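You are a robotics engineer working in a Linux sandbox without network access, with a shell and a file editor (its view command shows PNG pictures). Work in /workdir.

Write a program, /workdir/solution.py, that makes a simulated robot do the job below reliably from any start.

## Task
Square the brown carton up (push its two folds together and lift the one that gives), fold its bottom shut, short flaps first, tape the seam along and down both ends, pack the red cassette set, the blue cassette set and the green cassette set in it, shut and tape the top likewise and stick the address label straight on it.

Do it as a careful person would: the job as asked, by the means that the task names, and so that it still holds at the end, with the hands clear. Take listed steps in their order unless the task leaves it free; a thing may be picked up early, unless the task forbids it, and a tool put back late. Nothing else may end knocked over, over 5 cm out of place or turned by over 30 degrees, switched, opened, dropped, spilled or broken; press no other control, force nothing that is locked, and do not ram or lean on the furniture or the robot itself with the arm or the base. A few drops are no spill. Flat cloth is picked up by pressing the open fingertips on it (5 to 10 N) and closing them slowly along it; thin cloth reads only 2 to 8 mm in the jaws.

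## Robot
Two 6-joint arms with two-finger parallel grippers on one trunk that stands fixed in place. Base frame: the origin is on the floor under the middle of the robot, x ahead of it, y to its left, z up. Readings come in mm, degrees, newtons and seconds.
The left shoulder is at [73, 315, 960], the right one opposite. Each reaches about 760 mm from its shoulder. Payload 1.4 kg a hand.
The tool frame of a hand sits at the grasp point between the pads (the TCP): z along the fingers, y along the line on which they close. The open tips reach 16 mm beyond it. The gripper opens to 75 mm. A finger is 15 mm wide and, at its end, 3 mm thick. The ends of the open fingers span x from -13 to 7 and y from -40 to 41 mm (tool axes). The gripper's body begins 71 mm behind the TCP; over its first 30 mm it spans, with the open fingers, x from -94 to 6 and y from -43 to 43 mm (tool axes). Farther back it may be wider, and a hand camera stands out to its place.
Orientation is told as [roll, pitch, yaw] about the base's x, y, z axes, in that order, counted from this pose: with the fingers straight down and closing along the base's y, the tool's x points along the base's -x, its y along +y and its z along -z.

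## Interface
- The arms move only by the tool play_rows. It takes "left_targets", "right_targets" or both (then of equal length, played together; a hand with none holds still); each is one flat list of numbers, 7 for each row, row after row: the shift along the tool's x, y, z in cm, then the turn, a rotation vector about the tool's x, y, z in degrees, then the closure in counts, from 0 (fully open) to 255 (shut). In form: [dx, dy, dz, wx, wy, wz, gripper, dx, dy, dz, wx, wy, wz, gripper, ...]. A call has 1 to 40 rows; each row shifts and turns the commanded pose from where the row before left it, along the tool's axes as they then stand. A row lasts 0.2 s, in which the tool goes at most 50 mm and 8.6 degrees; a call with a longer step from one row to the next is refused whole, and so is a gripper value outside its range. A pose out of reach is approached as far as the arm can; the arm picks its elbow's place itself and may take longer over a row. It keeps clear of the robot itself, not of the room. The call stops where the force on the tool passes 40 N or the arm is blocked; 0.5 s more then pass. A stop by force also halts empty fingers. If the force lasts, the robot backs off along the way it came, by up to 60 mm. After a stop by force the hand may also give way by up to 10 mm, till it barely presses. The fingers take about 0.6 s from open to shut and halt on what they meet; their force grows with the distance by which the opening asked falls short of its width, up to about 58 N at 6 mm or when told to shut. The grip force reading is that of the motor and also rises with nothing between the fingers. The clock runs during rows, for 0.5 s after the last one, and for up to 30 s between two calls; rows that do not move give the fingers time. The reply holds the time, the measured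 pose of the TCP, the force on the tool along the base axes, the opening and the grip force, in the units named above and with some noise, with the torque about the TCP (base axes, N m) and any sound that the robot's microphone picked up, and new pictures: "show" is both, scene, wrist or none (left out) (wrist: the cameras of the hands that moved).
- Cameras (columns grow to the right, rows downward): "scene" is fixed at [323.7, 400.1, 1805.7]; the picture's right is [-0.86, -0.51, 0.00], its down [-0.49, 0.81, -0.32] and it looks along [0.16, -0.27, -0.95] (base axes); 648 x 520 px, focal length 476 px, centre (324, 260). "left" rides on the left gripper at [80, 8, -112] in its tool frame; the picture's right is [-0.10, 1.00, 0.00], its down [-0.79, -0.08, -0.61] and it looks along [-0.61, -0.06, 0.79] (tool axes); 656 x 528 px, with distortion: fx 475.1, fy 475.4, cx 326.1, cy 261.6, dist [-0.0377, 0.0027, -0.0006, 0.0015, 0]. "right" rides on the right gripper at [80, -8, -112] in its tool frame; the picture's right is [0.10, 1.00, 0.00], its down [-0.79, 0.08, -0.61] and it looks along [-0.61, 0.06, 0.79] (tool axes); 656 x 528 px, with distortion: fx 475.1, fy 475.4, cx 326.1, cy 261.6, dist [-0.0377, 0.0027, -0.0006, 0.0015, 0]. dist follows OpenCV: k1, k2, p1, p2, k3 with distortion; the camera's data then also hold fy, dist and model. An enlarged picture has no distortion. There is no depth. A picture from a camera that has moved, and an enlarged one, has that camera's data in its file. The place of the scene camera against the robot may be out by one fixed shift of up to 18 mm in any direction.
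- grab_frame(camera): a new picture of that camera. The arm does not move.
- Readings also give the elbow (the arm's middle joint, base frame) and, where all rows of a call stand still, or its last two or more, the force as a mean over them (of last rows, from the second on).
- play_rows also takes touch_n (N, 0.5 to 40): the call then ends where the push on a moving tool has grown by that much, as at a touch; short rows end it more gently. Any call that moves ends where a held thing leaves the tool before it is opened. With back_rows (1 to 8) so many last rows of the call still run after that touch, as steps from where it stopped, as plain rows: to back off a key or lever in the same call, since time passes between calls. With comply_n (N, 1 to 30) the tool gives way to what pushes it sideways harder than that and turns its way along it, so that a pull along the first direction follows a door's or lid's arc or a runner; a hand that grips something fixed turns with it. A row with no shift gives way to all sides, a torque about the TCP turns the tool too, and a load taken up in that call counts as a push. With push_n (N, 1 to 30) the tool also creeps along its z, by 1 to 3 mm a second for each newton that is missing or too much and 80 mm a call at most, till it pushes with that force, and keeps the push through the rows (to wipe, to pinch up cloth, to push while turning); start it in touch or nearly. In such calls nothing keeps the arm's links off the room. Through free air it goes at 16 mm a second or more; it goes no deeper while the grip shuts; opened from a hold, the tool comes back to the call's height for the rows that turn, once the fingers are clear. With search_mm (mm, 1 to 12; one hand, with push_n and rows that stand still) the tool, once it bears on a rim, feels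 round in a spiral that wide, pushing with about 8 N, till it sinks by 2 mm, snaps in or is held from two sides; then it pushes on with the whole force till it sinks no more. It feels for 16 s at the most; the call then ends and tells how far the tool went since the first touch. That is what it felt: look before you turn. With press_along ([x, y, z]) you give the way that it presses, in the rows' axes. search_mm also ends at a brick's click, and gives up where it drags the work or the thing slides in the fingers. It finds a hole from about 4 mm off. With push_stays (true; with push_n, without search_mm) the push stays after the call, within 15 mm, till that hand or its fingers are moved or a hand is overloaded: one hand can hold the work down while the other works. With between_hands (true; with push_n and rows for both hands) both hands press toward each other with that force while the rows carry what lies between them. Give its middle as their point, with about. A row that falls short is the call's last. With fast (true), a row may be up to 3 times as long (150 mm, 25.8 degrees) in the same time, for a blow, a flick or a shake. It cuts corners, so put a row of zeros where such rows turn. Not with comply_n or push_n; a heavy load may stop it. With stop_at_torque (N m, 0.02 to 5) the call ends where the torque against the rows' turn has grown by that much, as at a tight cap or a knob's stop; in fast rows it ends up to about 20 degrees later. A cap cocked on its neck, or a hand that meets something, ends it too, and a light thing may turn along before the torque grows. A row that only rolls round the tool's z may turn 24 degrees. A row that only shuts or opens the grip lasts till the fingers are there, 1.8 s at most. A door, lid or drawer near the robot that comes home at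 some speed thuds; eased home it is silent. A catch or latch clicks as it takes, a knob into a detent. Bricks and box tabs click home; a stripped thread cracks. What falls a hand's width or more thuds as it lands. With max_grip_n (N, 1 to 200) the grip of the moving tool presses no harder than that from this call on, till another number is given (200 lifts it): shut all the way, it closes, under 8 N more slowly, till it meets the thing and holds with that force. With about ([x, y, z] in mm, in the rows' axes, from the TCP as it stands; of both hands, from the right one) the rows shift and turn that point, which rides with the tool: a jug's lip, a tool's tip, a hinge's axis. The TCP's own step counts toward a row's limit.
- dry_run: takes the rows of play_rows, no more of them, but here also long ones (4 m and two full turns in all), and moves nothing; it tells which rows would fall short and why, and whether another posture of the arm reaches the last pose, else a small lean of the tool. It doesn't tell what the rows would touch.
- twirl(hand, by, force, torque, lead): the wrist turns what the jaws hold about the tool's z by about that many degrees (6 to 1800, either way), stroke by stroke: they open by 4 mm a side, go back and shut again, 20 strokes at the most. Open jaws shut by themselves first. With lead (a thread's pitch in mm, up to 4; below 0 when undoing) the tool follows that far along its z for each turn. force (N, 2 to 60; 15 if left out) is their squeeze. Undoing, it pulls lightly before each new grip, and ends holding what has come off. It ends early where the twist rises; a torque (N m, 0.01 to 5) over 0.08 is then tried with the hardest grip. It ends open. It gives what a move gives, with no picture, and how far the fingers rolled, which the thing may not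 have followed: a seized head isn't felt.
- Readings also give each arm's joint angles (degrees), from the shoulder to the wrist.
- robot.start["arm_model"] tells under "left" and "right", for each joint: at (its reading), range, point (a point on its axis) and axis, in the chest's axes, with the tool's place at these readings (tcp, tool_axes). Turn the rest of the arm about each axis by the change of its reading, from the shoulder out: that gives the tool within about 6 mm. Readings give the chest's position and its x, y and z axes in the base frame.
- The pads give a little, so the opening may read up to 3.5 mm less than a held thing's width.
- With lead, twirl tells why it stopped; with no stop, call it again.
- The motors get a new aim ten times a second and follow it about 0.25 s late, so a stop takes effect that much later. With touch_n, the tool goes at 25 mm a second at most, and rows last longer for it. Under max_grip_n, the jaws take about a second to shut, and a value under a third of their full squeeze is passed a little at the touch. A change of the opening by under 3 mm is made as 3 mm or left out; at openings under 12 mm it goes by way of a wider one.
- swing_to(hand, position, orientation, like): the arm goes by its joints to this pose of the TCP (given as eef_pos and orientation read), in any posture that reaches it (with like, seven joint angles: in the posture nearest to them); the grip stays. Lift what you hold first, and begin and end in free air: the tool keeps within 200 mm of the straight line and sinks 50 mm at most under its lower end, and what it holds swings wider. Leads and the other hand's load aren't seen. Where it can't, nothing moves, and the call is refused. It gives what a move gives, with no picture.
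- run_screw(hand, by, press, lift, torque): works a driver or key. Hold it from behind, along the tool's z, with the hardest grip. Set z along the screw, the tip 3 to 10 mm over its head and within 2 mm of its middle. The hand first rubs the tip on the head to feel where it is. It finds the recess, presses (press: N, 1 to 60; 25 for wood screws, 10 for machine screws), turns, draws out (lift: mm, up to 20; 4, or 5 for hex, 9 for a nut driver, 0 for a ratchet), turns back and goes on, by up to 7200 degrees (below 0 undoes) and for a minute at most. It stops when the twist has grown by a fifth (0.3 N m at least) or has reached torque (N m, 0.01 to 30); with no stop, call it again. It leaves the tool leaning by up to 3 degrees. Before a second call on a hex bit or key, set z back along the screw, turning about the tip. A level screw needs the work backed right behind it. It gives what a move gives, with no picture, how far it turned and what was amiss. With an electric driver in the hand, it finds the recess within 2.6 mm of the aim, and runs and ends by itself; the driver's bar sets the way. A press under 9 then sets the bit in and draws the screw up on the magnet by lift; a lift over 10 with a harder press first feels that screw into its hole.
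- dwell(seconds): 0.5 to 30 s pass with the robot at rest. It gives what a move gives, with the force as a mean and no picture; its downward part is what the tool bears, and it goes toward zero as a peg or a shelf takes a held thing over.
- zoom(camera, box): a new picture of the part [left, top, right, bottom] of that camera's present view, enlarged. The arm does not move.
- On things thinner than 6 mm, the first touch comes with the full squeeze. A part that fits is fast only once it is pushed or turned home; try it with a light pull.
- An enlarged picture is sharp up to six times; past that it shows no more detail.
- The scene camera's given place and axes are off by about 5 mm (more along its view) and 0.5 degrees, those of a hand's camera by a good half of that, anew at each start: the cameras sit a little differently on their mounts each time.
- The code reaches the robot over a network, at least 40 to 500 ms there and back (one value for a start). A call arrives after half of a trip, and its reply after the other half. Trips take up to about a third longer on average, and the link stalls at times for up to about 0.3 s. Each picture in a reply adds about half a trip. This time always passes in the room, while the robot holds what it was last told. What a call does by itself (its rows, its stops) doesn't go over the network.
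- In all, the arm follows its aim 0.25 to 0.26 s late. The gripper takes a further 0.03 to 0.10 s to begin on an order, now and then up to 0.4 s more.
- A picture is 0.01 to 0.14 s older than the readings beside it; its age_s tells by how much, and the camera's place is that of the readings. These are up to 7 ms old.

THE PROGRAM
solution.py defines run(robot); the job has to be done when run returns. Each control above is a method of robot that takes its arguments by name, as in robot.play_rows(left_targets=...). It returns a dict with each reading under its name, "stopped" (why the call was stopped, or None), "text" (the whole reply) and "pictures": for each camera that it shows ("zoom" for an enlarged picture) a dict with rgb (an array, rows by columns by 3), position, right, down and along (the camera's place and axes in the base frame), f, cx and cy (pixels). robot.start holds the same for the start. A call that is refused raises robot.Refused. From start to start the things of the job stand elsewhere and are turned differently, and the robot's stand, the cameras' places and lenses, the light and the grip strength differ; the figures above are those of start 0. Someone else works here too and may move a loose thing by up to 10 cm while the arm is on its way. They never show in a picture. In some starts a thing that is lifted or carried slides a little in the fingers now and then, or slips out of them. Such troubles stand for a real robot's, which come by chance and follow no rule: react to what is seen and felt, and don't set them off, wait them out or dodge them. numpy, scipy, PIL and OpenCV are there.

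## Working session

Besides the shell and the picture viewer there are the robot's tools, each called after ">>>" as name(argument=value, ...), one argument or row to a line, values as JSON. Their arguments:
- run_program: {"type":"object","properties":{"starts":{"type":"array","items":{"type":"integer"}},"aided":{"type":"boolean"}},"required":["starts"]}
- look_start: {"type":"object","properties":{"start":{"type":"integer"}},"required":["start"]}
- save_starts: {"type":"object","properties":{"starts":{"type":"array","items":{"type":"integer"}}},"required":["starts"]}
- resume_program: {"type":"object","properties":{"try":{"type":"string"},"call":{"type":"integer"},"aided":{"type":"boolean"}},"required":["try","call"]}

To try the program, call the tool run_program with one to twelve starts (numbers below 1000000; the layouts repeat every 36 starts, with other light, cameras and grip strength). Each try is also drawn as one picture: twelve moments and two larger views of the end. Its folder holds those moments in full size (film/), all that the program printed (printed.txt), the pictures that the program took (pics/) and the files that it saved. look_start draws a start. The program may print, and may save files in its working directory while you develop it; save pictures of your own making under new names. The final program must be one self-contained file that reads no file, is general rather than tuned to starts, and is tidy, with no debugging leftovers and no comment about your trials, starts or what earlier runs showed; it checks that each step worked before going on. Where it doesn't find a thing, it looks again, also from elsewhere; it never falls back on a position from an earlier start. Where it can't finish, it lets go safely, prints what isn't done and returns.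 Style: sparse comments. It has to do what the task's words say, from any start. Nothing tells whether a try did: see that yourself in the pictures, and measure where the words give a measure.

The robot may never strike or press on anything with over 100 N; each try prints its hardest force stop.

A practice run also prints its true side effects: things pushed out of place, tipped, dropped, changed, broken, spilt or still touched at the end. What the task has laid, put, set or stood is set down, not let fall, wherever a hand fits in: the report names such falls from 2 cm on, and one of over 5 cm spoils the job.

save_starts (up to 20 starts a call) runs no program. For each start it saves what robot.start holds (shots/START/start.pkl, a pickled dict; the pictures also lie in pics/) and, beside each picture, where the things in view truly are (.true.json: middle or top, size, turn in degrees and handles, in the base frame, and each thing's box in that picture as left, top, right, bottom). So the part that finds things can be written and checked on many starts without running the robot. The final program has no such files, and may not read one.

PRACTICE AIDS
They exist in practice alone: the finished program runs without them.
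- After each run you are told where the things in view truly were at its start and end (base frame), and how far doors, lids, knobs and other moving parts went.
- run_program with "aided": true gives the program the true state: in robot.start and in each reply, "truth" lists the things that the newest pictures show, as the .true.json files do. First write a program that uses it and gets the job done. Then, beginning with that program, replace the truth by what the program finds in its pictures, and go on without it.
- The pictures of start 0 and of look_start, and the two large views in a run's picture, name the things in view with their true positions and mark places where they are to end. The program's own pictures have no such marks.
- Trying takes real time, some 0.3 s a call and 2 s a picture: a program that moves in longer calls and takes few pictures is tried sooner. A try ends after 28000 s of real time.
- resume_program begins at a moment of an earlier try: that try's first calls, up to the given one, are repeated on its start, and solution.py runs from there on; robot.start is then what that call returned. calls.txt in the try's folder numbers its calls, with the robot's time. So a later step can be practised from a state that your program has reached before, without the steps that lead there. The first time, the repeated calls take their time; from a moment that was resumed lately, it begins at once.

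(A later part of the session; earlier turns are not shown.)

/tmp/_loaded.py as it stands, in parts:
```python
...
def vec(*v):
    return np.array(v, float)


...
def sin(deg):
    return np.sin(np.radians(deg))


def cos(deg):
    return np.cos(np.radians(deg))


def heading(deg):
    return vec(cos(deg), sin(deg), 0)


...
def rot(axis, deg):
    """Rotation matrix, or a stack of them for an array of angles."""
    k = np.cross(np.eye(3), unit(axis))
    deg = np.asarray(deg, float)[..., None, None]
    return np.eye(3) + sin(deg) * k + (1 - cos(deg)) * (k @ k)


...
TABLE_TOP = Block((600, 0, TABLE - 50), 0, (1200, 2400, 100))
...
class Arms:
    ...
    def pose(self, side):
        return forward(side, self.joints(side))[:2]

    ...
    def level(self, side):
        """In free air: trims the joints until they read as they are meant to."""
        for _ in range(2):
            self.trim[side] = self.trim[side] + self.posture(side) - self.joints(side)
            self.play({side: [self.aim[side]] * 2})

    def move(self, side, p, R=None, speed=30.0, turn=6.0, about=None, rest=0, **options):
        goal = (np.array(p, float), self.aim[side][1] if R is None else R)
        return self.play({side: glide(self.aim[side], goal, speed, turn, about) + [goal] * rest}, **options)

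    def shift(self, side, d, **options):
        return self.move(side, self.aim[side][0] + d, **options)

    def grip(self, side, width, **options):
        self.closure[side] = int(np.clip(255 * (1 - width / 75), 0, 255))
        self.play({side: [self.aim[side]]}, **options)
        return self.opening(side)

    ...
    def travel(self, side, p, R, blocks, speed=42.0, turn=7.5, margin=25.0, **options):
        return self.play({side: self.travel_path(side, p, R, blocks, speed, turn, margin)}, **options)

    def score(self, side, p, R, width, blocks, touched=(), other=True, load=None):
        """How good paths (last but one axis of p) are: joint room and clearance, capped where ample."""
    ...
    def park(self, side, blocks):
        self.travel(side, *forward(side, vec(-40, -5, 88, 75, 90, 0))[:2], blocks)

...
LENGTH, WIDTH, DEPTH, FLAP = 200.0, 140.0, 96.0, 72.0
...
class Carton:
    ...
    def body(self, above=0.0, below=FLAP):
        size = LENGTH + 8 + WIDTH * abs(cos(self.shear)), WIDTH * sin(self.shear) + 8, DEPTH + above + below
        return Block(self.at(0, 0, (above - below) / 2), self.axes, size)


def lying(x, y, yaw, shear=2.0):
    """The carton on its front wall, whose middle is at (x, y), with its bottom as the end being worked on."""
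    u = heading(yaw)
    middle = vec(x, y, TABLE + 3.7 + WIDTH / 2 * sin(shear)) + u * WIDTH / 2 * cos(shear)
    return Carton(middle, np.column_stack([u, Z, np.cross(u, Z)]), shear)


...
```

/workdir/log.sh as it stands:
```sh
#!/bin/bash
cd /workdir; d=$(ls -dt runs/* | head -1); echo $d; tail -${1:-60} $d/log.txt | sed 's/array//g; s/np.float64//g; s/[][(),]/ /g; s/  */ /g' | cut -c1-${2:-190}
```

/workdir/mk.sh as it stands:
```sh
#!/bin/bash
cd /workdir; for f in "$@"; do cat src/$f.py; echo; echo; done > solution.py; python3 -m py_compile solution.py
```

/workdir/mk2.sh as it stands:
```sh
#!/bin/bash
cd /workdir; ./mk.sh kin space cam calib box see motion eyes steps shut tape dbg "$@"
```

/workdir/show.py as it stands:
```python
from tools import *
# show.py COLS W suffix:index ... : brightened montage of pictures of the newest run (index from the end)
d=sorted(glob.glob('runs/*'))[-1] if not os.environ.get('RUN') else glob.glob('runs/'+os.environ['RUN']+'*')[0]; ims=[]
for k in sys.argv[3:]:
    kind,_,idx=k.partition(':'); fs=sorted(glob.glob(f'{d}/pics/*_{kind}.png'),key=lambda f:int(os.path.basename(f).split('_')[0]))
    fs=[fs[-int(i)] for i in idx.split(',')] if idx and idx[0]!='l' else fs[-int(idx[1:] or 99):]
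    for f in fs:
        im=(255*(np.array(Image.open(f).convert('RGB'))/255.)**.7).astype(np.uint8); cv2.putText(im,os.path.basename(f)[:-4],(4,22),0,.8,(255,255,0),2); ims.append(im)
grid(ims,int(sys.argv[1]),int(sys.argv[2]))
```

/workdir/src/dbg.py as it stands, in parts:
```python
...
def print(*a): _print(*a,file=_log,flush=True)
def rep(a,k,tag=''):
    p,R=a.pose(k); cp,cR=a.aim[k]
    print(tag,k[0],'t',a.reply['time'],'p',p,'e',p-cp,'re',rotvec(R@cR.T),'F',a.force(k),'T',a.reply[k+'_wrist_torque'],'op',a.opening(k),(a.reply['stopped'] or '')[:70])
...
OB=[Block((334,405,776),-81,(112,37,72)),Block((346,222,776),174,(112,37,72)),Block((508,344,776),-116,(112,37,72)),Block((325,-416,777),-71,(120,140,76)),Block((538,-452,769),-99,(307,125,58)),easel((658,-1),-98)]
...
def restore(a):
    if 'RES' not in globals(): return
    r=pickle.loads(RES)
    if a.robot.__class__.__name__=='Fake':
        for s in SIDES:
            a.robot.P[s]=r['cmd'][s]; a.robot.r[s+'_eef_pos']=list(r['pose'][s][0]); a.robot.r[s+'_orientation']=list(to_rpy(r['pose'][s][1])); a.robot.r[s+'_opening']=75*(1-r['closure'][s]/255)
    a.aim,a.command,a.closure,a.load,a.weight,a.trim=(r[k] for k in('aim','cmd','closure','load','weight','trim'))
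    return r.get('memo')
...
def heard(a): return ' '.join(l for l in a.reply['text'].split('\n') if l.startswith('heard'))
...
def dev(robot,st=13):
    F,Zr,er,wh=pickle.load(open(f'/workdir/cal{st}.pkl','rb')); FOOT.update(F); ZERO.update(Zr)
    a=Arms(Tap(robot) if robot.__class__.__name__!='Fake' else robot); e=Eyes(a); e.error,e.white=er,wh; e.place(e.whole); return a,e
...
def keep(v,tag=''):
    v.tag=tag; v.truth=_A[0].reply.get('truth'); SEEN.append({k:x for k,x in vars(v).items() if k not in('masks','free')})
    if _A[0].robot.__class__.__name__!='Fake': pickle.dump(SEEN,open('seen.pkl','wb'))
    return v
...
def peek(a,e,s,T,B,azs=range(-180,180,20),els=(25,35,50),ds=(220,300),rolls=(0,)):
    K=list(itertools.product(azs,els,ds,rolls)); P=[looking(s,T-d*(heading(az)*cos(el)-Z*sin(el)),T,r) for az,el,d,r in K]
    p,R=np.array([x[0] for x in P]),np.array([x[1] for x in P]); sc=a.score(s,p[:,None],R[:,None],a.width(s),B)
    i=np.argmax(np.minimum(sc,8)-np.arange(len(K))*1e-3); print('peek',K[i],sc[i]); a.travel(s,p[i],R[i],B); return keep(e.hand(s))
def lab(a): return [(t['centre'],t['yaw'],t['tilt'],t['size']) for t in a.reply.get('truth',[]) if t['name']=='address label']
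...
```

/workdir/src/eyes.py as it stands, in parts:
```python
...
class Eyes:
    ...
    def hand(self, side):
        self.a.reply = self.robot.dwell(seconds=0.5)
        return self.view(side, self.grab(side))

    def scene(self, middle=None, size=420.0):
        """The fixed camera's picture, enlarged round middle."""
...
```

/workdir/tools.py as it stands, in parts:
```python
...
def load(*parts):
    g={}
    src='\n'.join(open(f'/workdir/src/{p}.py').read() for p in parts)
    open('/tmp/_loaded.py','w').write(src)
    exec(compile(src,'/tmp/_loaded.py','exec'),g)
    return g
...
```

View /tmp/m.png

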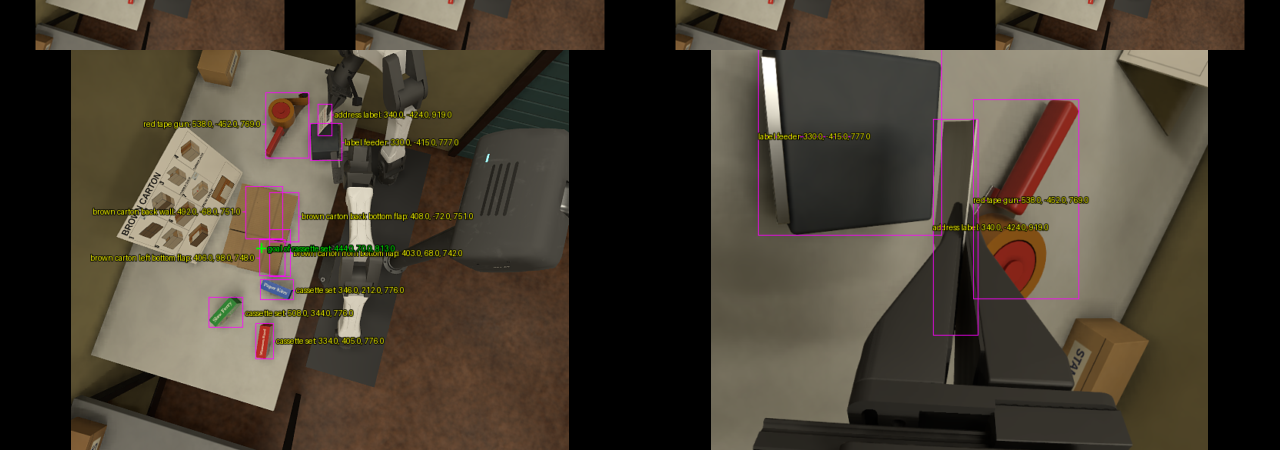

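```bash
cd /workdir; cat res.py; cat > src/x9.py <<'E'
def run(robot):
    a,e=dev(robot); restore(a); flat=lying(487,71,-88).body(FLAP,FLAP); B=OB+[flat,TABLE_TOP]
    p,R=a.pose('right'); u=heading(-74); L=rot(u,-66)@np.column_stack([u,np.cross(Z,u),Z]); c=vec(340,-424,919)
    Lh=R.T@L; ch=R.T@(c-p); print(Lh,ch); end=ch+Lh[:,1]*57
    top=752.5; u=heading(0); v=Y; tip=vec(487,-3,top)
    def at(theta,back,h):
        G=rot(u,-theta)@np.column_stack([u,v,Z])@Lh.T; return tip-v*back+Z*h-G@(end-Lh[:,1]*93),G
    a.park('left',B)
    for th in(30,35,40,45,50):
        P=[at(th,93*cos(th),93*sin(th)+15),at(th,90,7)]
        print(th,a.score('right',np.array([[x[0] for x in P]]),np.array([[x[1] for x in P]]),10,[b for b in B if b is not flat],[flat]))
    th=40
    a.load['right']=np.array([[*(ch+Lh@vec(x,y,0)),10] for x in(-30,30) for y in(0,48)])
    a.travel('right',*at(th,93*cos(th),93*sin(th)+30),B); a.level('right'); a.load['right']=None
    peek(a,e,'left',tip-v*50+Z*20,B,azs=(0,-20,-40,180,160,200),els=(20,30,40),ds=(230,300))
    def s(tag): keep(e.hand('left')); rep(a,'right',tag); print(lab(a),heard(a))
    for t in(40,30,20,12,5):
        a.move('right',*at(th,93*cos(t)-(40-t)*.08,93*sin(t)),speed=4); s(t)
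    a.grip('right',10); s('open')
    for k in range(3):
        a.shift('right',-v*10+Z*2,speed=3); s('back')
    a.shift('right',-v*30+Z*30,speed=8); s('away'); keep(e.scene(tip-v*50,300))
E
python3 res.py 055 49; ./mk2.sh res x9; python3 fake.py 13; head -12 log.txt
```

```text
# res.py RUN CALL : writes src/res.py with the Arms state at that call
import sys,glob,pickle
d=glob.glob('/workdir/runs/'+sys.argv[1]+'*')[0]; calls={int(l.split()[0]):float(l.split()[1]) for l in open(d+'/calls.txt') if l[0].isdigit()}
n=int(sys.argv[2]) if len(sys.argv)>2 else max(calls); rec=pickle.load(open(d+'/rec.pkl','rb'))
r=[r for r in rec if r['t']<=calls[n]+0.35][-1]; print(d,'call',n,calls[n],'rec',r['t'])
open('/workdir/src/res.py','w').write('RES=%r\n'%pickle.dumps(r))
/workdir/runs/055_start13 call 49 53.2 rec 50.5
[[-0.3 -0.4 -0.9]
 [-1.   0.1  0.2]
 [ 0.   0.9 -0.4]] [ -59.  -386.9   72.6]
30 [-31.3]
35 [-31.2]
40 [-25.6]
45 [-25.3]
50 [-26.8]Traceback (most recent call last):
  File "/workdir/fake.py", line 39, in <module>
    g['run'](Fake(sys.argv[1]))
    ~~~~~~~~^^^^^^^^^^^^^^^^^^^
  File "solution.py", line 1395, in run
    a.travel('right',*at(th,93*cos(th),93*sin(th)+30),B); a.level('right'); a.load['right']=None
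    ~~~~~~~~^^^^^^^^^^^^^^^^^^^^^^^^^^^^^^^^^^^^^^^^^^^^
  File "solution.py", line 765, in travel
    return self.play({side: self.travel_path(side, p, R, blocks, speed, turn, margin)}, **options)
                            ~~~~~~~~~~~~~~~~^^^^^^^^^^^^^^^^^^^^^^^^^^^^^^^^^^^^^^^^^
  File "solution.py", line 753, in travel_path
    raise Trouble(f'the {side} arm cannot get to its place')
Trouble: the right arm cannot get to its place
```

```bash
cd /workdir; python3 - <<'E'
s=open('src/dbg.py').read()
s=s.replace("list(r['pose'][s][0]); a.robot.r[s+'_orientation']=list(to_rpy(r['pose'][s][1]));","list(r['cmd'][s][0]); a.robot.r[s+'_orientation']=list(to_rpy(r['cmd'][s][1])); a.reply=a.robot.r;")
open('src/dbg.py','w').write(s)
E
./mk2.sh res x9; python3 fake.py 13; head -12 log.txt
```

```text
[[-1.  -0.3 -0.1]
 [-0.  -0.1  1. ]
 [-0.3  1.   0.1]] [-19.7  -8.1  49.3]
30 [-3.6]
35 [1.8]
40 [3.9]
45 [4.1]
50 [2.7]
peek (0, 20, 230, 0) 15.0
[] 
[] 
[] 
```

>>> resume_program(
  try="055_start13",
  call=49,
  aided=true,
)

```text
start 13: the program ran to its end; ended at 97 s after 39 calls; force stops 0; side effects: none; picture: runs/056_start13/film.png
truly, at the start (base frame, mm): brown carton middle [487.0, 71.0, 742.0], turned -88.0 degrees; cassette set middle [334.0, 405.0, 776.0], turned -81.0 degrees; brown carton inside top [444.0, 70.0, 813.0], turned -88.0 degrees; cassette set middle [346.0, 212.0, 776.0], turned 174.0 degrees; cassette set middle [508.0, 344.0, 776.0], turned -116.0 degrees; address label middle [305.0, -424.0, 815.0], turned -71.0 degrees; brown carton back bottom flap middle [408.0, -72.0, 751.0], turned to 0.0 degrees (shut 90.0, open 0.0); brown carton front bottom flap middle [403.0, 68.0, 742.0], turned to 0.0 degrees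 (shut 90.0, open 0.0); brown carton left bottom flap middle [406.0, 98.0, 748.0], turned to 0.0 degrees (shut 90.0, open 0.0); brown carton back wall middle [492.0, -68.0, 751.0], turned to 178.0 degrees (shut 90.0, open 0.0); brown carton left wall middle [485.0, 102.0, 748.0], turned to 2.0 degrees (shut 90.0, open 0.0); brown carton back top flap middle [576.0, -65.0, 751.0], turned to 0.0 degrees (shut 90.0, open 0.0); brown carton front top flap middle [570.0, 75.0, 742.0], turned to 0.0 degrees (shut 90.0, open 0.0); brown carton left top flap middle [565.0, 105.0, 748.0], turned to 0.0 degrees (shut 90.0, open 0.0); label feeder middle [330.0, -416.0, 777.0], turned -71.0 degrees
truly, at the end (base frame, mm): brown carton middle [485.0, 72.0, 742.0], turned -86.0 degrees; cassette set middle [334.0, 405.0, 776.0], turned -81.0 degrees; brown carton inside top [443.0, 69.0, 813.0], turned -86.0 degrees; cassette set middle [346.0, 212.0, 776.0], turned 174.0 degrees; cassette set middle [508.0, 344.0, 776.0], turned -116.0 degrees; address label middle [479.0, -62.0, 753.0], turned 1.0 degrees; brown carton right wall middle [498.0, -98.0, 744.0], turned to 2.0 degrees (shut 90.0, open 0.0); brown carton back wall middle [496.0, -67.0, 751.0], turned to 178.0 degrees (shut 90.0, open 0.0); brown carton back bottom flap middle [413.0, -74.0, 751.0], turned to 0.0 degrees (shut 90.0, open 0.0); brown carton right bottom flap middle [419.0, -104.0, 744.0], turned to 0.0 degrees (shut 90.0, open 0.0); brown carton back top flap middle [580.0, -61.0, 751.0], turned to 0.0 degrees (shut 90.0, open 0.0); brown carton front bottom flap middle [402.0, 66.0, 742.0], turned to 0.1 degrees (shut 90.0, open 0.0); brown carton left bottom flap middle [403.0, 96.0, 748.0],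 turned to 0.0 degrees (shut 90.0, open 0.0); brown carton left wall middle [483.0, 102.0, 748.0], turned to 2.0 degrees (shut 90.0, open 0.0); brown carton front top flap middle [569.0, 79.0, 742.0], turned to 0.0 degrees (shut 90.0, open 0.0); brown carton left top flap middle [563.0, 108.0, 748.0], turned to -0.0 degrees (shut 90.0, open 0.0)
truly, parts that move: brown carton back bottom flap turns from 90 (shut) to 0 (open) degrees: 0 at the start, 0 to 0 on the way, 0 at the end; brown carton front bottom flap turns from 90 (shut) to 0 (open) degrees: 0 at the start, 0 to 0.1 on the way, 0.1 at the end; brown carton left bottom flap turns from 90 (shut) to 0 (open) degrees: 0 at the start, 0 to 0 on the way, 0 at the end; brown carton back wall turns from 90 (shut) to 0 (open) degrees: 178 at the start, 178 to 178 on the way, 178 at the end; brown carton left wall turns from 90 (shut) to 0 (open) degrees: 2 at the start, 2 to 2 on the way, 2 at the end; brown carton back top flap turns from 90 (shut) to 0 (open) degrees: 0 at the start, 0 to 0 on the way, 0 at the end; brown carton front top flap turns from 90 (shut) to 0 (open) degrees: 0 at the start, 0 to 0 on the way, 0 at the end; brown carton left top flap turns from 90 (shut) to 0 (open) degrees: 0 at the start, 0 to 0 on the way, -0 at the end
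```

```bash
cd /workdir; ./log.sh 24 150; python3 show.py 4 400 left:11,10,8,6,5,4,2 zoom:1
```

```text
runs/056_start13
45 4.1 
50 2.8 
peek 0 20 230 0 15.0
40 r t 73.0 p 481.3 -85.6 827.7 e -1. 0.7 4.5 re 0.2 0.2 0.2 F -0.4 0.4 -0.6 T 0.04 -0.22 -0.02 op 0.3 
 478.0 -56.0 792.0 -1.0 44 76.0 114.0 0.0 
30 r t 75.6 p 480.3 -92.8 816.1 e -1.9 2. 6.1 re 0.2 0.7 -0. F -3.5 0.3 0.2 T 0.04 -0.17 0.01 op 0.3 
 476.0 -56.0 786.0 -1.0 37 76.0 114.0 0.0 
20 r t 78.3 p 481.3 -98.1 801. e -1. 2.7 5.7 re 0.4 0.6 -0. F -3.4 0.8 -0.1 T 0.1 -0.17 0.02 op 0.3 
 476.0 -58.0 779.0 -1.0 26 76.0 114.0 0.0 
12 r t 81.0 p 482.1 -101.2 788.7 e -0.2 2.6 6. re 0.5 0.5 -0. F -3.4 0.7 0.4 T 0.03 -0.18 -0.03 op 0.3 
 476.0 -59.0 773.0 -1.0 19 76.0 114.0 0.0 
5 r t 83.4 p 481.4 -102. 778.4 e -0.9 2.9 6.9 re 0.5 0.8 -0. F -0. 0.6 0.4 T -0.02 -0.22 -0.06 op 0.3 
 474.0 -59.0 767.0 -1.0 11 76.0 114.0 0.0 
open r t 85.7 p 480.9 -102.8 774.5 e -1.4 2.1 2.9 re 0.6 0.8 -0.1 F 2.1 0.6 -1.4 T 0.03 -0.18 -0.01 op 10.1 
 479.0 -60.0 761.0 1.0 0 76.0 114.0 0.0 
back r t 88.3 p 484.4 -111.7 774.3 e 2.1 3.2 0.8 re 0.5 -0.7 -0.1 F 1.2 0.8 -1.3 T 0.06 -0.26 0.02 op 10.1 
 479.0 -60.0 760.0 1.0 0 76.0 114.0 0.0 
back r t 91.0 p 493.9 -121.2 774. e 11.6 3.7 -1.5 re 0.8 -3.9 -0.1 F -4.1 1.4 0.1 T 0.05 -0.39 -0.02 op 10.1 
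 479.0 -61.0 758.0 1.0 0 76.0 114.0 0.0 
back r t 93.8 p 496.5 -130.3 772.8 e 14.2 4.6 -4.7 re 0.9 -5.2 -0. F -3.8 1.4 -0.3 T 0.06 -0.46 0.0 op 10.1 
 479.0 -62.0 753.0 1.0 0 76.0 114.0 0.0 
STOP 95.0 t of reach approached as far as the arm can: row 2 row 2: joint 4 at its end 1 is at the shoulder ; short by 8.0 mm and 0.0 degrees right jo
away r t 96.1 p 491.3 -135.9 778.5 e 0. 0. 0.1 re 0. -0. 0. F 0.6 1.1 -1.4 T 0.01 -0.36 -0.03 op 10.1 
 479.0 -62.0 753.0 1.0 0 76.0 114.0 0.0 
```

View /tmp/m.png

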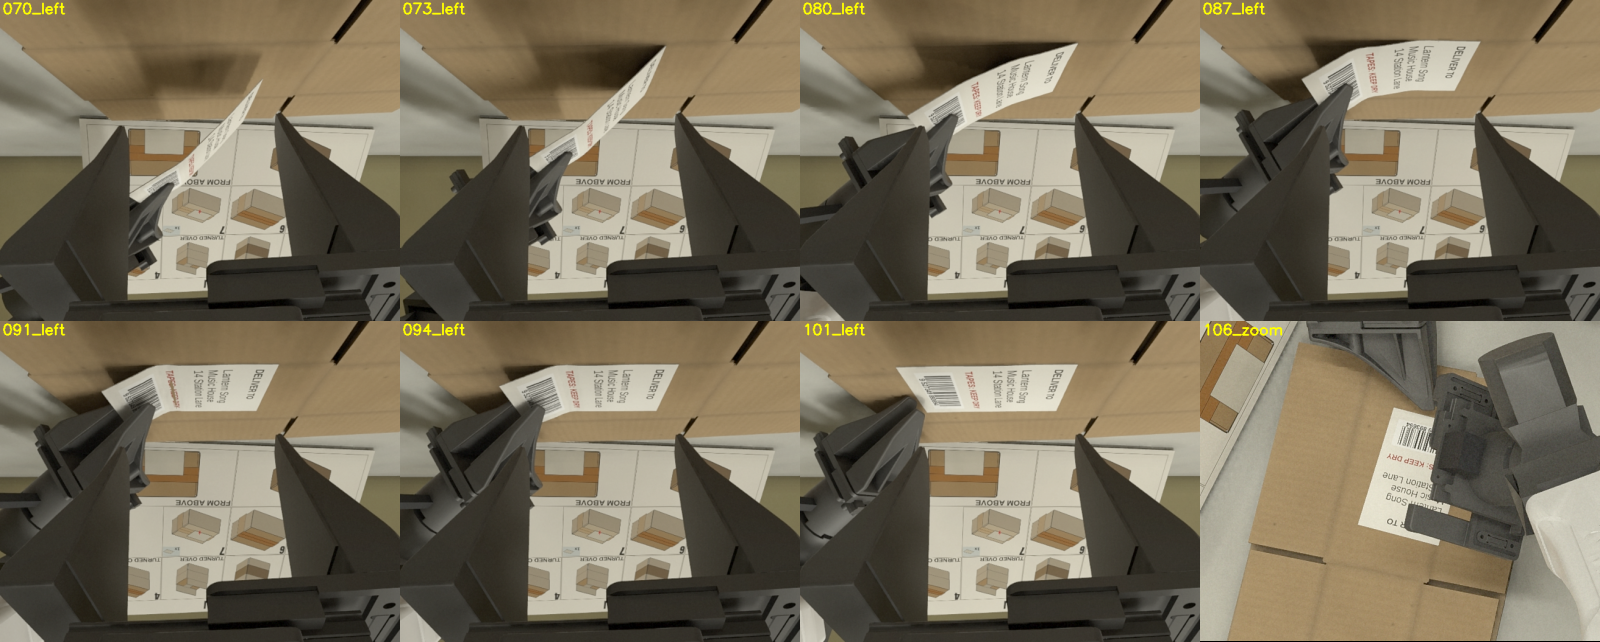

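```bash
cd /workdir
cat src/steps.py src/shut.py src/tape.py
```

```text
def tumble(a, box, across, span, rest, spot, blocks):
    """Takes the carton between both hands, turns its near side up and sets it down at spot."""
    turn = rot(across, 90)
    high = TABLE + 20 + norm(vec(*np.sort(box.body(FLAP, FLAP).size * (1 - np.abs(across @ box.axes)))[1:])) / 2
    start, end = (box.middle, box.axes), (vec(*spot[:2], TABLE + rest), turn @ box.axes)
    up = [(vec(*p[:2], high), R) for p, R in (start, end)]
    track = [start] + glide(start, up[0], 20) + glide(*up, 20, 6) + glide(up[1], end, 12)
    middles, turns = np.array([p for p, _ in track]), np.array([R @ box.axes.T for _, R in track])
    ahead, plans = np.cross(across, Z), {}
    for side in SIDES:
        inward = across * SIGN[side]
        grips = [frame(inward * sin(b) + cos(b) * (ahead * sin(f) - Z * cos(f)), s * (ahead * cos(f) + Z * sin(f)))
                 for b in (45, 50, 55, 60) for f in range(40, 91, 10) for s in (1, -1)]
        Rs = turns @ np.array(grips)[:, None]
        ps = middles - inward * (span / 2 + 4) - Rs @ TIP
        slab = Block(vec(*box.middle[:2], high), frame(Z, across), (300, span, 300))
        score = a.score(side, ps, Rs, 50, blocks, [slab], other=False)
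        best = np.argmax(score)
        print(side, score[best], best)
        plans[side] = ps[best], Rs[best], inward
    for side, (ps, Rs, inward) in plans.items():
        a.closure[side] = 85
        a.travel(side, ps[0] - inward * 35, Rs[0], blocks + [box.body(FLAP, FLAP)])
    a.play({s: glide(a.aim[s], (ps[0], Rs[0]), 12) for s, (ps, Rs, _) in plans.items()})
    held = {s: [braced(s, p + inward * 2, R, inward * 8) for p, R in zip(ps, Rs)] for s, (ps, Rs, inward) in plans.items()}
    a.play({s: glide(a.aim[s], held[s][0], 3) for s in SIDES}, show='scene')
    print('squeeze', *ang(a.reply), [(a.lag(s), a.force(s)) for s in SIDES])
    n = len(track)
    for part in (slice(1, n // 2), slice(n // 2, n)):
        a.play({s: held[s][part] for s in SIDES}, show='scene')
        print('turn', *ang(a.reply), [(a.lag(s), a.force(s)) for s in SIDES])
    a.play({s: glide(a.aim[s], (ps[-1] - inward * 8, Rs[-1]), 5) + [(ps[-1] - inward * 35, Rs[-1])]
            for s, (ps, Rs, inward) in plans.items()}, show='scene')
    print('down', *ang(a.reply))
    return Carton(*end)




def cassette_balls(local, turn):
    """Balls round a cassette set, in the tool's axes, for a grip at local with tool axes turn."""
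    centres = (np.array(list(itertools.product((-40, 0, 40), (0,), (-18, 18)))) - local) @ turn
    return np.column_stack([centres, np.full(6, 24)])


def carry_cassette(a, thing, goals, blocks, hover=110.0):
    """Picks a cassette set up from above and sets it down at the best of the goals (middle, yaw)."""
    local = vec(0, 0, 20)
    grips = np.array([frame(vec(sin(t), 0, -cos(t)), Y * s) for t in (0, -15, 15, -30, 30) for s in (1, -1)])
    rise = np.outer((0, 50, hover), Z)

    def scores(middle, axes):
        Rs = np.repeat((axes @ grips)[:, None], 3, 1)
        return a.score('left', middle + axes @ local + rise + 0 * Rs[..., 0], Rs, 60, blocks)

    table = np.minimum(scores(thing.middle, thing.axes), [scores(p, rot(Z, yaw)) for p, yaw in goals])
    g, k = np.unravel_index(np.argmax(table - 2 * np.abs(grips[:, 0, 2]) - 0.2 * np.arange(len(goals))[:, None]), table.shape)
    print('cassette', table[g, k], goals[g], k)
    p, R = thing.middle + thing.axes @ local, thing.axes @ grips[k]
    a.closure['left'] = 50
    a.travel('left', p + Z * 60, R, blocks + [thing])
    a.move('left', p, speed=15)
    print(a.grip('left', 0, max_grip_n=20))
    a.shift('left', Z * hover)
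    a.load['left'] = cassette_balls(local, grips[k])
    goal = Block(goals[g][0], goals[g][1], CASSETTE)
    p, R = goal.middle + goal.axes @ local, goal.axes @ grips[k]
    a.travel('left', p + Z * hover, R, blocks)
    a.play({'left': glide(a.aim['left'], (p + Z * 12, R)) + glide((p + Z * 12, R), (p - Z, R), 5)})
    a.load['left'] = None
    a.grip('left', 55)
    a.shift('left', Z * 70)
    return goal


def slide_flat(a, now, goal, blocks):
    """Presses on the flat carton with both hands and slides it from pose now toward pose goal."""
    track = [now] + glide(now, goal, 15, 4)
    P, A = np.array([t[0] for t in track]), np.array([t[1] for t in track])
    plans = {}
    for side, u in (('left', -70), ('right', 210)):
        Rs = hands(range(-60, 61, 30), (10, 25), range(-90, 91, 45))
        tips = P + A @ vec(u, 0, 12)
        ps = tips - (Rs @ TIP)[:, None]
        score = a.score(side, ps, np.repeat(Rs[:, None], len(P), 1), 0, blocks, other=False)
        best = np.argmax(score + 3 * Rs[:, 2, 2] * -1)
        plans[side] = tips, Rs[best]
        a.closure[side] = 255
        a.travel(side, ps[best, 0] + Z * 25, Rs[best], blocks)
    paths = {}
    for side, (tips, R) in plans.items():
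        a.shift(side, -Z * 12)
        level = a.feel(side, -Z, 25)[2] + 2
        paths[side] = [braced(side, vec(*t[:2], level - 2) - R @ TIP, R, -Z * 8) for t in tips]
        a.move(side, *paths[side][0], speed=5)
    a.play({s: p + [p[-1]] for s, p in paths.items()})
    print([(a.lag(s), a.force(s)) for s in SIDES])
    a.play({s: glide(a.aim[s], (a.aim[s][0] + Z * 50, a.aim[s][1]), 15) for s in SIDES}, show='scene')


def open_carton(a, c, u, blocks):
    v = np.cross(Z, u)
    at = lambda uu, vv, z=0.0: c + u * (uu - 100) + v * vv + Z * z
    lean = lambda t: hand(bearing(v), t, 90)
    flat = Block(at(170, 0, 6), bearing(u), (340, 240, 12))
    a.closure = {s: 255 for s in SIDES}
    a.travel('left', at(115, -135, 40) - lean(22) @ TIP, lean(22), blocks + [flat])
    a.shift('left', -Z * 24, speed=15)
    level = a.feel('left', -Z, 25)[2] - TABLE + 2
    for vv in (-135, -123):
        a.move('left', at(115, vv, level + 5.5) - lean(22) @ TIP, speed=6)
        a.settle('left', at(115, vv, level + 5.5), mask=Z)
    a.shift('left', v * 12, speed=4)
    a.feel('left', -Z, 12, step=3)
    tip = a.point('left')
    a.move('left', *braced('left', tip + Z * 2 - lean(42) @ TIP, lean(42), -Z * 12), turn=3, about=TIP)
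    R = hand(bearing(-u) - 30, 45, 70)
    a.travel('right', at(365, 0, 40) - R @ TIP, R, blocks + [flat])
    a.shift('right', -Z * 24, speed=15)
    level = a.feel('right', -Z, 25, step=4)[2] - TABLE + 1
    arc = lambda t: at(200, 0, level - 1) + (u * cos(t) + Z * sin(t)) * np.interp(t, [2, 30, 90], [134, 126, 110]) + (u * sin(t) - Z * cos(t)) * 4
    a.move('right', at(365, 0, level) - R @ TIP)
    a.move('right', at(334, 0, level) - R @ TIP, speed=8)
    a.play({'right': [(arc(t) - R @ TIP, R) for t in np.arange(4, 41, 3)]}, show='scene'); print(*ang(a.reply))
    over = hand(bearing(-u) - 20, 40, 20)
    turn = glide((arc(40), R), (arc(40), over), steps=14)
    a.play({'right': [(arc(t) - T @ TIP, T) for t, (_, T) in zip(np.linspace(44, 100, 14), turn)]}, show='scene'); print(*ang(a.reply))
    a.play({'right': [(arc(t) - over @ TIP, over) for t in [*np.arange(105, 146, 5), *[145] * 8]]}, show='scene'); print(*ang(a.reply), a.force('right'))
    a.play({'right': [(arc(t) - over @ TIP, over) for t in np.arange(140, 59, -8)]}, show='scene'); print(*ang(a.reply))
    a.shift('left', Z * 12 - v * 8, speed=5)
    a.shift('left', Z * 30 - v * 30)


def best_pair(a, plans, width, count=8):
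    """Of each hand's (score, positions, axes), the best two paths on which the arms stay apart."""
    tops = {s: np.argsort(-plans[s][0])[:count] for s in SIDES}
    balls = {s: arm_balls(s, inverse(s, plans[s][1][i], plans[s][2][i])[0][:, ::-max(1, plans[s][1].shape[1] // 6)], width[s]) for s, i in tops.items()}
    apart = np.array([gap_between(b, balls['right']).min(-1) for b in balls['left']])
    left, right = (plans[s][0][tops[s]] for s in SIDES)
    total = np.minimum(np.minimum.outer(left, right), (apart - 12) / 2) + 0.05 * np.add.outer(left, right)
    best = np.unravel_index(np.argmax(total), total.shape)
    print('pair', total[best], left[best[0]], right[best[1]], apart[best])
    return {s: (plans[s][1][tops[s][i]], plans[s][2][tops[s][i]]) for s, i in zip(SIDES, best)}


def stand_up(a, box, spot, blocks):
    """Pinches the upper bottom flap of the lying carton, turns it up and sets the carton down lengthwise at spot."""
    level = box.axes[:, 0] * np.sign(box.axes[1, 0])
    flap, flaps = (1, np.sign(box.axes[2, 1])), [(i, s) for i in (0, 1) for s in (1, -1)]
    options = []
    for side, bend in itertools.product(SIDES, (25, 35)):
        swing = -wrap(bearing(level) - 90, 180) - 90 * SIGN[side]
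        track = []
        for t in np.linspace(0, 1, 25):
            pitch, on = 90 * min(1, 1.6 * t), np.clip(1.5 * t - 0.4, 0, 1)
            middle = box.middle + (spot - box.middle) * on
            middle[2] = TABLE + 74 * cos(pitch) + 120 * sin(pitch) + 25 * min(1, 4 * t)
            track.append((Carton(middle, rot(Z, swing * on) @ rot(level, pitch) @ box.axes), min(0, pitch - bend)))
        ps, Rs = [], []
        for along, lean, flip in itertools.product((-50, -25, 0, 25, 50), range(-50, 51, 10), (1, -1)):
            ps.append([c.on_flap(flap, b, 44, along) for c, b in track])
            Rs.append([c.flap_axes(flap, b) @ rot(X, 180 + lean) @ rot(Z, 90 * flip) for c, b in track])
        ps, Rs = np.array(ps), np.array(Rs)
        near = ps[:, :1] - np.outer((0, 30, 60), (1, 1, 1)) * Rs[:, :1, :, 2]
        score = np.minimum(a.score(side, ps[:, ::2], Rs[:, ::2], 10, blocks, other=False),
                           a.score(side, near, np.repeat(Rs[:, :1], 3, 1), 75, blocks + [box.flap(f, 0) for f in flaps if f != flap], other=False) + 3)
        best = np.argmax(score)
        print(side, bend, score[best], np.unravel_index(best, (5, 11, 2)), (score > 5).sum())
        options.append((score[best], side, ps[best], Rs[best], track[-1][0]))
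    _, side, ps, Rs, goal = max(options, key=lambda o: o[0])
    why(side, ps, Rs, blocks)
    around = blocks + [box.body(FLAP, FLAP)]
    a.park(OTHER[side], around)
    a.closure[side] = 0
    a.travel(side, ps[0] - Rs[0][:, 2] * 70, Rs[0], around)
    a.move(side, ps[0], Rs[0], speed=15)
    a.grip(side, 0, max_grip_n=30, show='scene')
    print('pinch', *ang(a.reply), a.opening(side), a.lag(side), a.force(side))
    for i in range(0, 24, 8):
        a.play({side: [t for j in range(i, i + 8) for t in glide((ps[j], Rs[j]), (ps[j + 1], Rs[j + 1]))]}, show='scene')
        print('turn', *ang(a.reply), a.lag(side), a.force(side))
    for i in range(3):
        a.shift(side, -Z * 9, speed=5, show='scene')
        print('lower', *ang(a.reply), a.lag(side), a.force(side))
    a.grip(side, 40)
    a.shift(side, -a.aim[side][1][:, 2] * 60, show='scene')
    print('down', *ang(a.reply))


def sheared(box, angle, sign):
    """Middle of the long wall on the side sign when the walls meet at angle."""
    return box.at(sign * 70 * cos(angle), sign * (70 * sin(angle) + 2), 0)


def square_and_place(a, box, angle, goal, blocks, far=140):
    """Pinches both long flaps, shears the tube past square and back, and slides it to goal."""
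    way = glide((box.middle, box.axes), (goal.middle, goal.axes), 20, 5)
    angles = [*np.arange(angle + 5, far, 5), far, *np.arange(far - 5, 89, -5)] if far else []
    track = [(box, angle)] + [(Carton(*w), angle) for w in way] + [(goal, t) for t in angles]
    plans = {}
    for side in SIDES:
        grips = [(vec(along, 0, 94), frame(vec(sin(t), 0, -cos(t)), Y * s))
                 for along in (-50, -25, 0, 25, 50) for t in range(-10, 51, 10) for s in (1, -1)]
        ps = np.array([[sheared(c, t, -SIGN[side]) + c.axes @ p for c, t in track] for p, _ in grips])
        Rs = np.array([[c.axes @ R for c, _ in track] for _, R in grips])
        near = ps[:, :1] - np.outer((0, 30, 60), (1, 1, 1)) * Rs[:, :1, :, 2]
        score = np.minimum(a.score(side, ps[:, ::2], Rs[:, ::2], 10, blocks, other=False),
                           a.score(side, near, np.repeat(Rs[:, :1], 3, 1), 50, blocks + [box.flap(f) for f in SHORT], other=False))
        plans[side] = score - [abs(p[0]) / 50 for p, _ in grips], ps, Rs
    plans = best_pair(a, plans, dict.fromkeys(SIDES, 10))
    a.closure = {s: 85 for s in SIDES}
    a.travel_both({s: (ps[0] - Rs[0][:, 2] * 65, Rs[0]) for s, (ps, Rs) in plans.items()}, blocks + [box.body(FLAP)])
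    a.play({s: glide(a.aim[s], (ps[0], Rs[0]), 15) + [(ps[0], Rs[0], 255)] for s, (ps, Rs) in plans.items()}, max_grip_n=30)
    a.play({s: list(zip(ps, Rs)) for s, (ps, Rs) in plans.items()})
    a.play({s: [(ps[-1], Rs[-1], 130)] + glide(a.aim[s], (ps[-1] - Rs[-1][:, 2] * 65, Rs[-1]), 15) for s, (ps, Rs) in plans.items()}, show='scene')
    print('placed', *ang(a.reply))


POKES = hands(range(-180, 180, 20), (15, 30, 42, 55), range(-180, 180, 30))


def fold_plans(a, box, flaps, angles, radius, blocks, along):
    plans = {}
    for side, flap in flaps.items():
        ps = box.on_flap(flap, angles, radius, along[side], 5 + 17 * (angles == angles[0])) - (POKES @ TIP)[:, None]
        Rs = np.repeat(POKES[:, None], len(angles), 1)
        plans[side] = a.score(side, ps, Rs, 0, blocks, [box.flap(flap, angles), box.body()], other=False), ps, Rs
    return {s: Rs[0] for s, (_, Rs) in best_pair(a, plans, 0, 60).items()}
CREASE = 160.0, 330.0


def fold_tips(box, flap, angles, radius, along):
    """Where a fingertip bears on a flap at these angles, and the force that it takes."""
    angles = np.asarray(angles, float)
    push = -box.flap_axes(flap, angles)[..., 0] * (CREASE[flap[0]] / radius * np.clip(angles / 15, 0, 1))[:, None]
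    return box.on_flap(flap, angles, radius, along, 4), push


def tip_path(side, tips, forces, Rs, at=TIP):
    return [braced(side, t - R @ at, R, f, at) for t, f, R in zip(tips, forces, np.broadcast_to(Rs, (len(tips), 3, 3)))]


def tip_plan(a, side, tips, Rs, blocks, touched, width=0, at=TIP, other=False):
    Rs = np.repeat(Rs[:, None], len(tips), 1) if Rs.ndim == 3 else Rs
    ps = tips - Rs @ at
    return a.score(side, ps, Rs, width, blocks, touched, other), ps, Rs


def best_of(plan, tag=''):
    i = np.argmax(plan[0])
    print(tag, 'best', plan[0][i], (plan[0] > 6).sum(), 'z', plan[2][i, 0, :, 2].round(2).tolist(), 'x', plan[2][i, 0, :, 0].round(2).tolist())
    return plan[2][i, 0]


def shut_flaps(a, box, blocks):
    near, far, first, second = (0, -1), (0, 1), (1, 1), (1, -1)
    length, across = box.axes[:, 0], box.axes[:, 1]
    upright = [box.flap(f) for f in LONG]
    lead = vec(25, 30, 35, 40, 45, 50, 55, 60, 65, 70, 80, 90, 100, 100, 100, 100)
    trail = vec(25, 30, 35, 40, 45, 48, 51, 54, 56, 58, 60, 62, 65, 76, 87, 97)
    finger = vec(0, -39, 16)
    spread = rot(length, np.interp(trail, (0, 97), (35, 17))) @ frame(-Z, -length)
    lt, lf = fold_tips(box, near, lead, 42, 28)
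    rt, rf = fold_tips(box, far, trail, 62, -25)
    plans = {'left': tip_plan(a, 'left', lt, POKES, blocks + upright, [box.flap(near, lead), box.body()]),
             'right': tip_plan(a, 'right', rt, spread[None], blocks + upright, [], 75, finger)}
    print('right', plans['right'][0], spread[-1, :, 2])
    R = best_pair(a, plans, {'left': 0, 'right': 75}, 200)['left'][1][0]
    print(R[:, 2], R[:, 0])
    a.closure = {'left': 255, 'right': 0}
    paths = {'left': tip_path('left', lt, lf, R), 'right': tip_path('right', rt, rf, spread, finger)}
    a.travel_both({s: p[0] for s, p in paths.items()}, blocks + [box.body()] + upright + [box.flap(f, 48) for f in SHORT])
    for part in (slice(0, 7), slice(7, 13), slice(13, 16)):
        a.play({s: p[part] for s, p in paths.items()}, show='scene'); st(a, 'short')
    print('right tip', (a.point('right') - box.middle) @ box.axes)
    a.play({'left': glide(a.aim['left'], (lt[-1] + Z * 25 - length * 10 - R @ TIP, R), 8)}, show='scene'); st(a, 'released')

    angles = vec(-18, -8, 0, 10, 20, 30, 40, 50, 60)
    lt, lf = fold_tips(box, first, np.r_[angles, 70, 80, 92], 55, 30)
    R = best_of(tip_plan(a, 'left', lt[:9], POKES, blocks + [box.flap(second)], [box.flap(first, angles), box.body()], other=True), 'L1')
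    path = tip_path('left', lt, lf, R)
    a.travel('left', *path[0], blocks + upright + [box.body()])
    for part in (slice(0, 5), slice(5, 9)):
        a.play({'left': path[part]}, show='scene'); st(a, 'L1')
    a.shift('right', Z * 25 - across * 3, speed=8)
    a.shift('right', Z * 75 - across * 15, show='scene'); st(a, 'right off')
    a.play({'left': path[9:]}, show='scene'); st(a, 'L1')

    angles = vec(-18, -8, 0, 10, 20, 30, 40, 50, 60, 70, 80, 92)
    rt, rf = fold_tips(box, second, angles, 50, 10)
    R = best_of(tip_plan(a, 'right', rt, POKES, blocks, [box.flap(second, angles), box.body()], other=True), 'L2')
    path = tip_path('right', rt, rf, R)
    a.closure['right'] = 255
    a.travel('right', *path[0], blocks + [box.flap(second), box.body()])
    for part in (slice(0, 7), slice(7, 12)):
        a.play({'right': path[part]}, show='scene'); st(a, 'L2')


def pinch_fold(a, side, box, flap, alongs, leans, far, blocks, others, then=None):
    """Pinches an upright flap and turns it in about its crease."""
    angles = np.linspace(0, far, 11)
    grips = list(itertools.product(alongs, (42, 50), leans, (90, -90)))
    ps = np.array([box.on_flap(flap, angles, radius, along) for along, radius, _, _ in grips])
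    Rs = np.array([box.flap_axes(flap, angles) @ rot(X, 180 - lean) @ rot(Z, roll) for _, _, lean, roll in grips])
    near = ps[:, :1] - np.outer((0, 30, 60), (1, 1, 1)) * Rs[:, :1, :, 2]
    score = np.minimum(a.score(side, ps[:, ::2], Rs[:, ::2], 6, blocks + others, [box.body()]),
                       a.score(side, near, np.repeat(Rs[:, :1], 3, 1), 40, blocks + others + [box.body()]))
    best = np.argmax(score)
    print('pinch', side, flap, grips[best], score[best], (score > 6).sum())
    ps, Rs = ps[best], Rs[best]
    a.grip(side, 40)
    a.travel(side, near[best, -1], Rs[0], blocks + others + [box.body(), box.flap(flap)])
    a.move(side, ps[0], speed=15)
    a.grip(side, 0, max_grip_n=30, show='scene'); st(a, 'pinch')
    path = [braced(side, p, R, -Z * 2, np.zeros(3)) for p, R in zip(ps, Rs)]
    for part in (slice(0, 4), slice(4, 11)):
        a.play({side: path[part]}, show='scene'); st(a, 'fold'); print('   T', a.reply[side + '_wrist_torque'])
    if then:
        then()
    a.play({side: list(zip(ps[9:5:-1], Rs[9:5:-1]))})
    a.grip(side, 25)
    a.shift(side, -Rs[6][:, 2] * 60, speed=15, show='scene'); st(a, 'out')
ROLLER = 12.0
GUN_BALLS = np.array([(0, 0, z, 13) for z in (-16, 0, 16)] + [(x, 36, 0, 15) for x in (-170, -225, -255, -282)]
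                     + [(-99 + 28 * cos(t), 59 + 28 * sin(t), 0, 30) for t in range(0, 360, 45)]
                     + [(-25, 20, 0, 28), (-50, 30, 0, 28), (-145, 70, -20, 12)])


def gun_grip(back, slant, flip):
    """The tool's pose in the gun's frame: origin in the roller, x toward the nose, y toward the roll."""
    return vec(-back, 36, 0), frame(vec(sin(slant), 0, -cos(slant)), Y * flip)


def gun_pose(box, along, height, tilt, side=0.0):
    """The gun upright over the seam with its handle raised by tilt."""
    length = box.axes[:, 0]
    return box.at(along, side, DEPTH / 2 + 1.5 + height), np.column_stack([length, Z, np.cross(length, Z)]) @ rot(Z, -tilt)


def holding(pose, grip):
    return pose[0] + pose[1] @ grip[0], pose[1] @ grip[1]


def take_up_gun(a, grip):
    a.load['right'] = np.column_stack([(GUN_BALLS[:, :3] - grip[0]) @ grip[1], GUN_BALLS[:, 3]])
    a.weight['right'] = Z * 4.5, (vec(-120, 38, -3) - grip[0]) @ grip[1]
```

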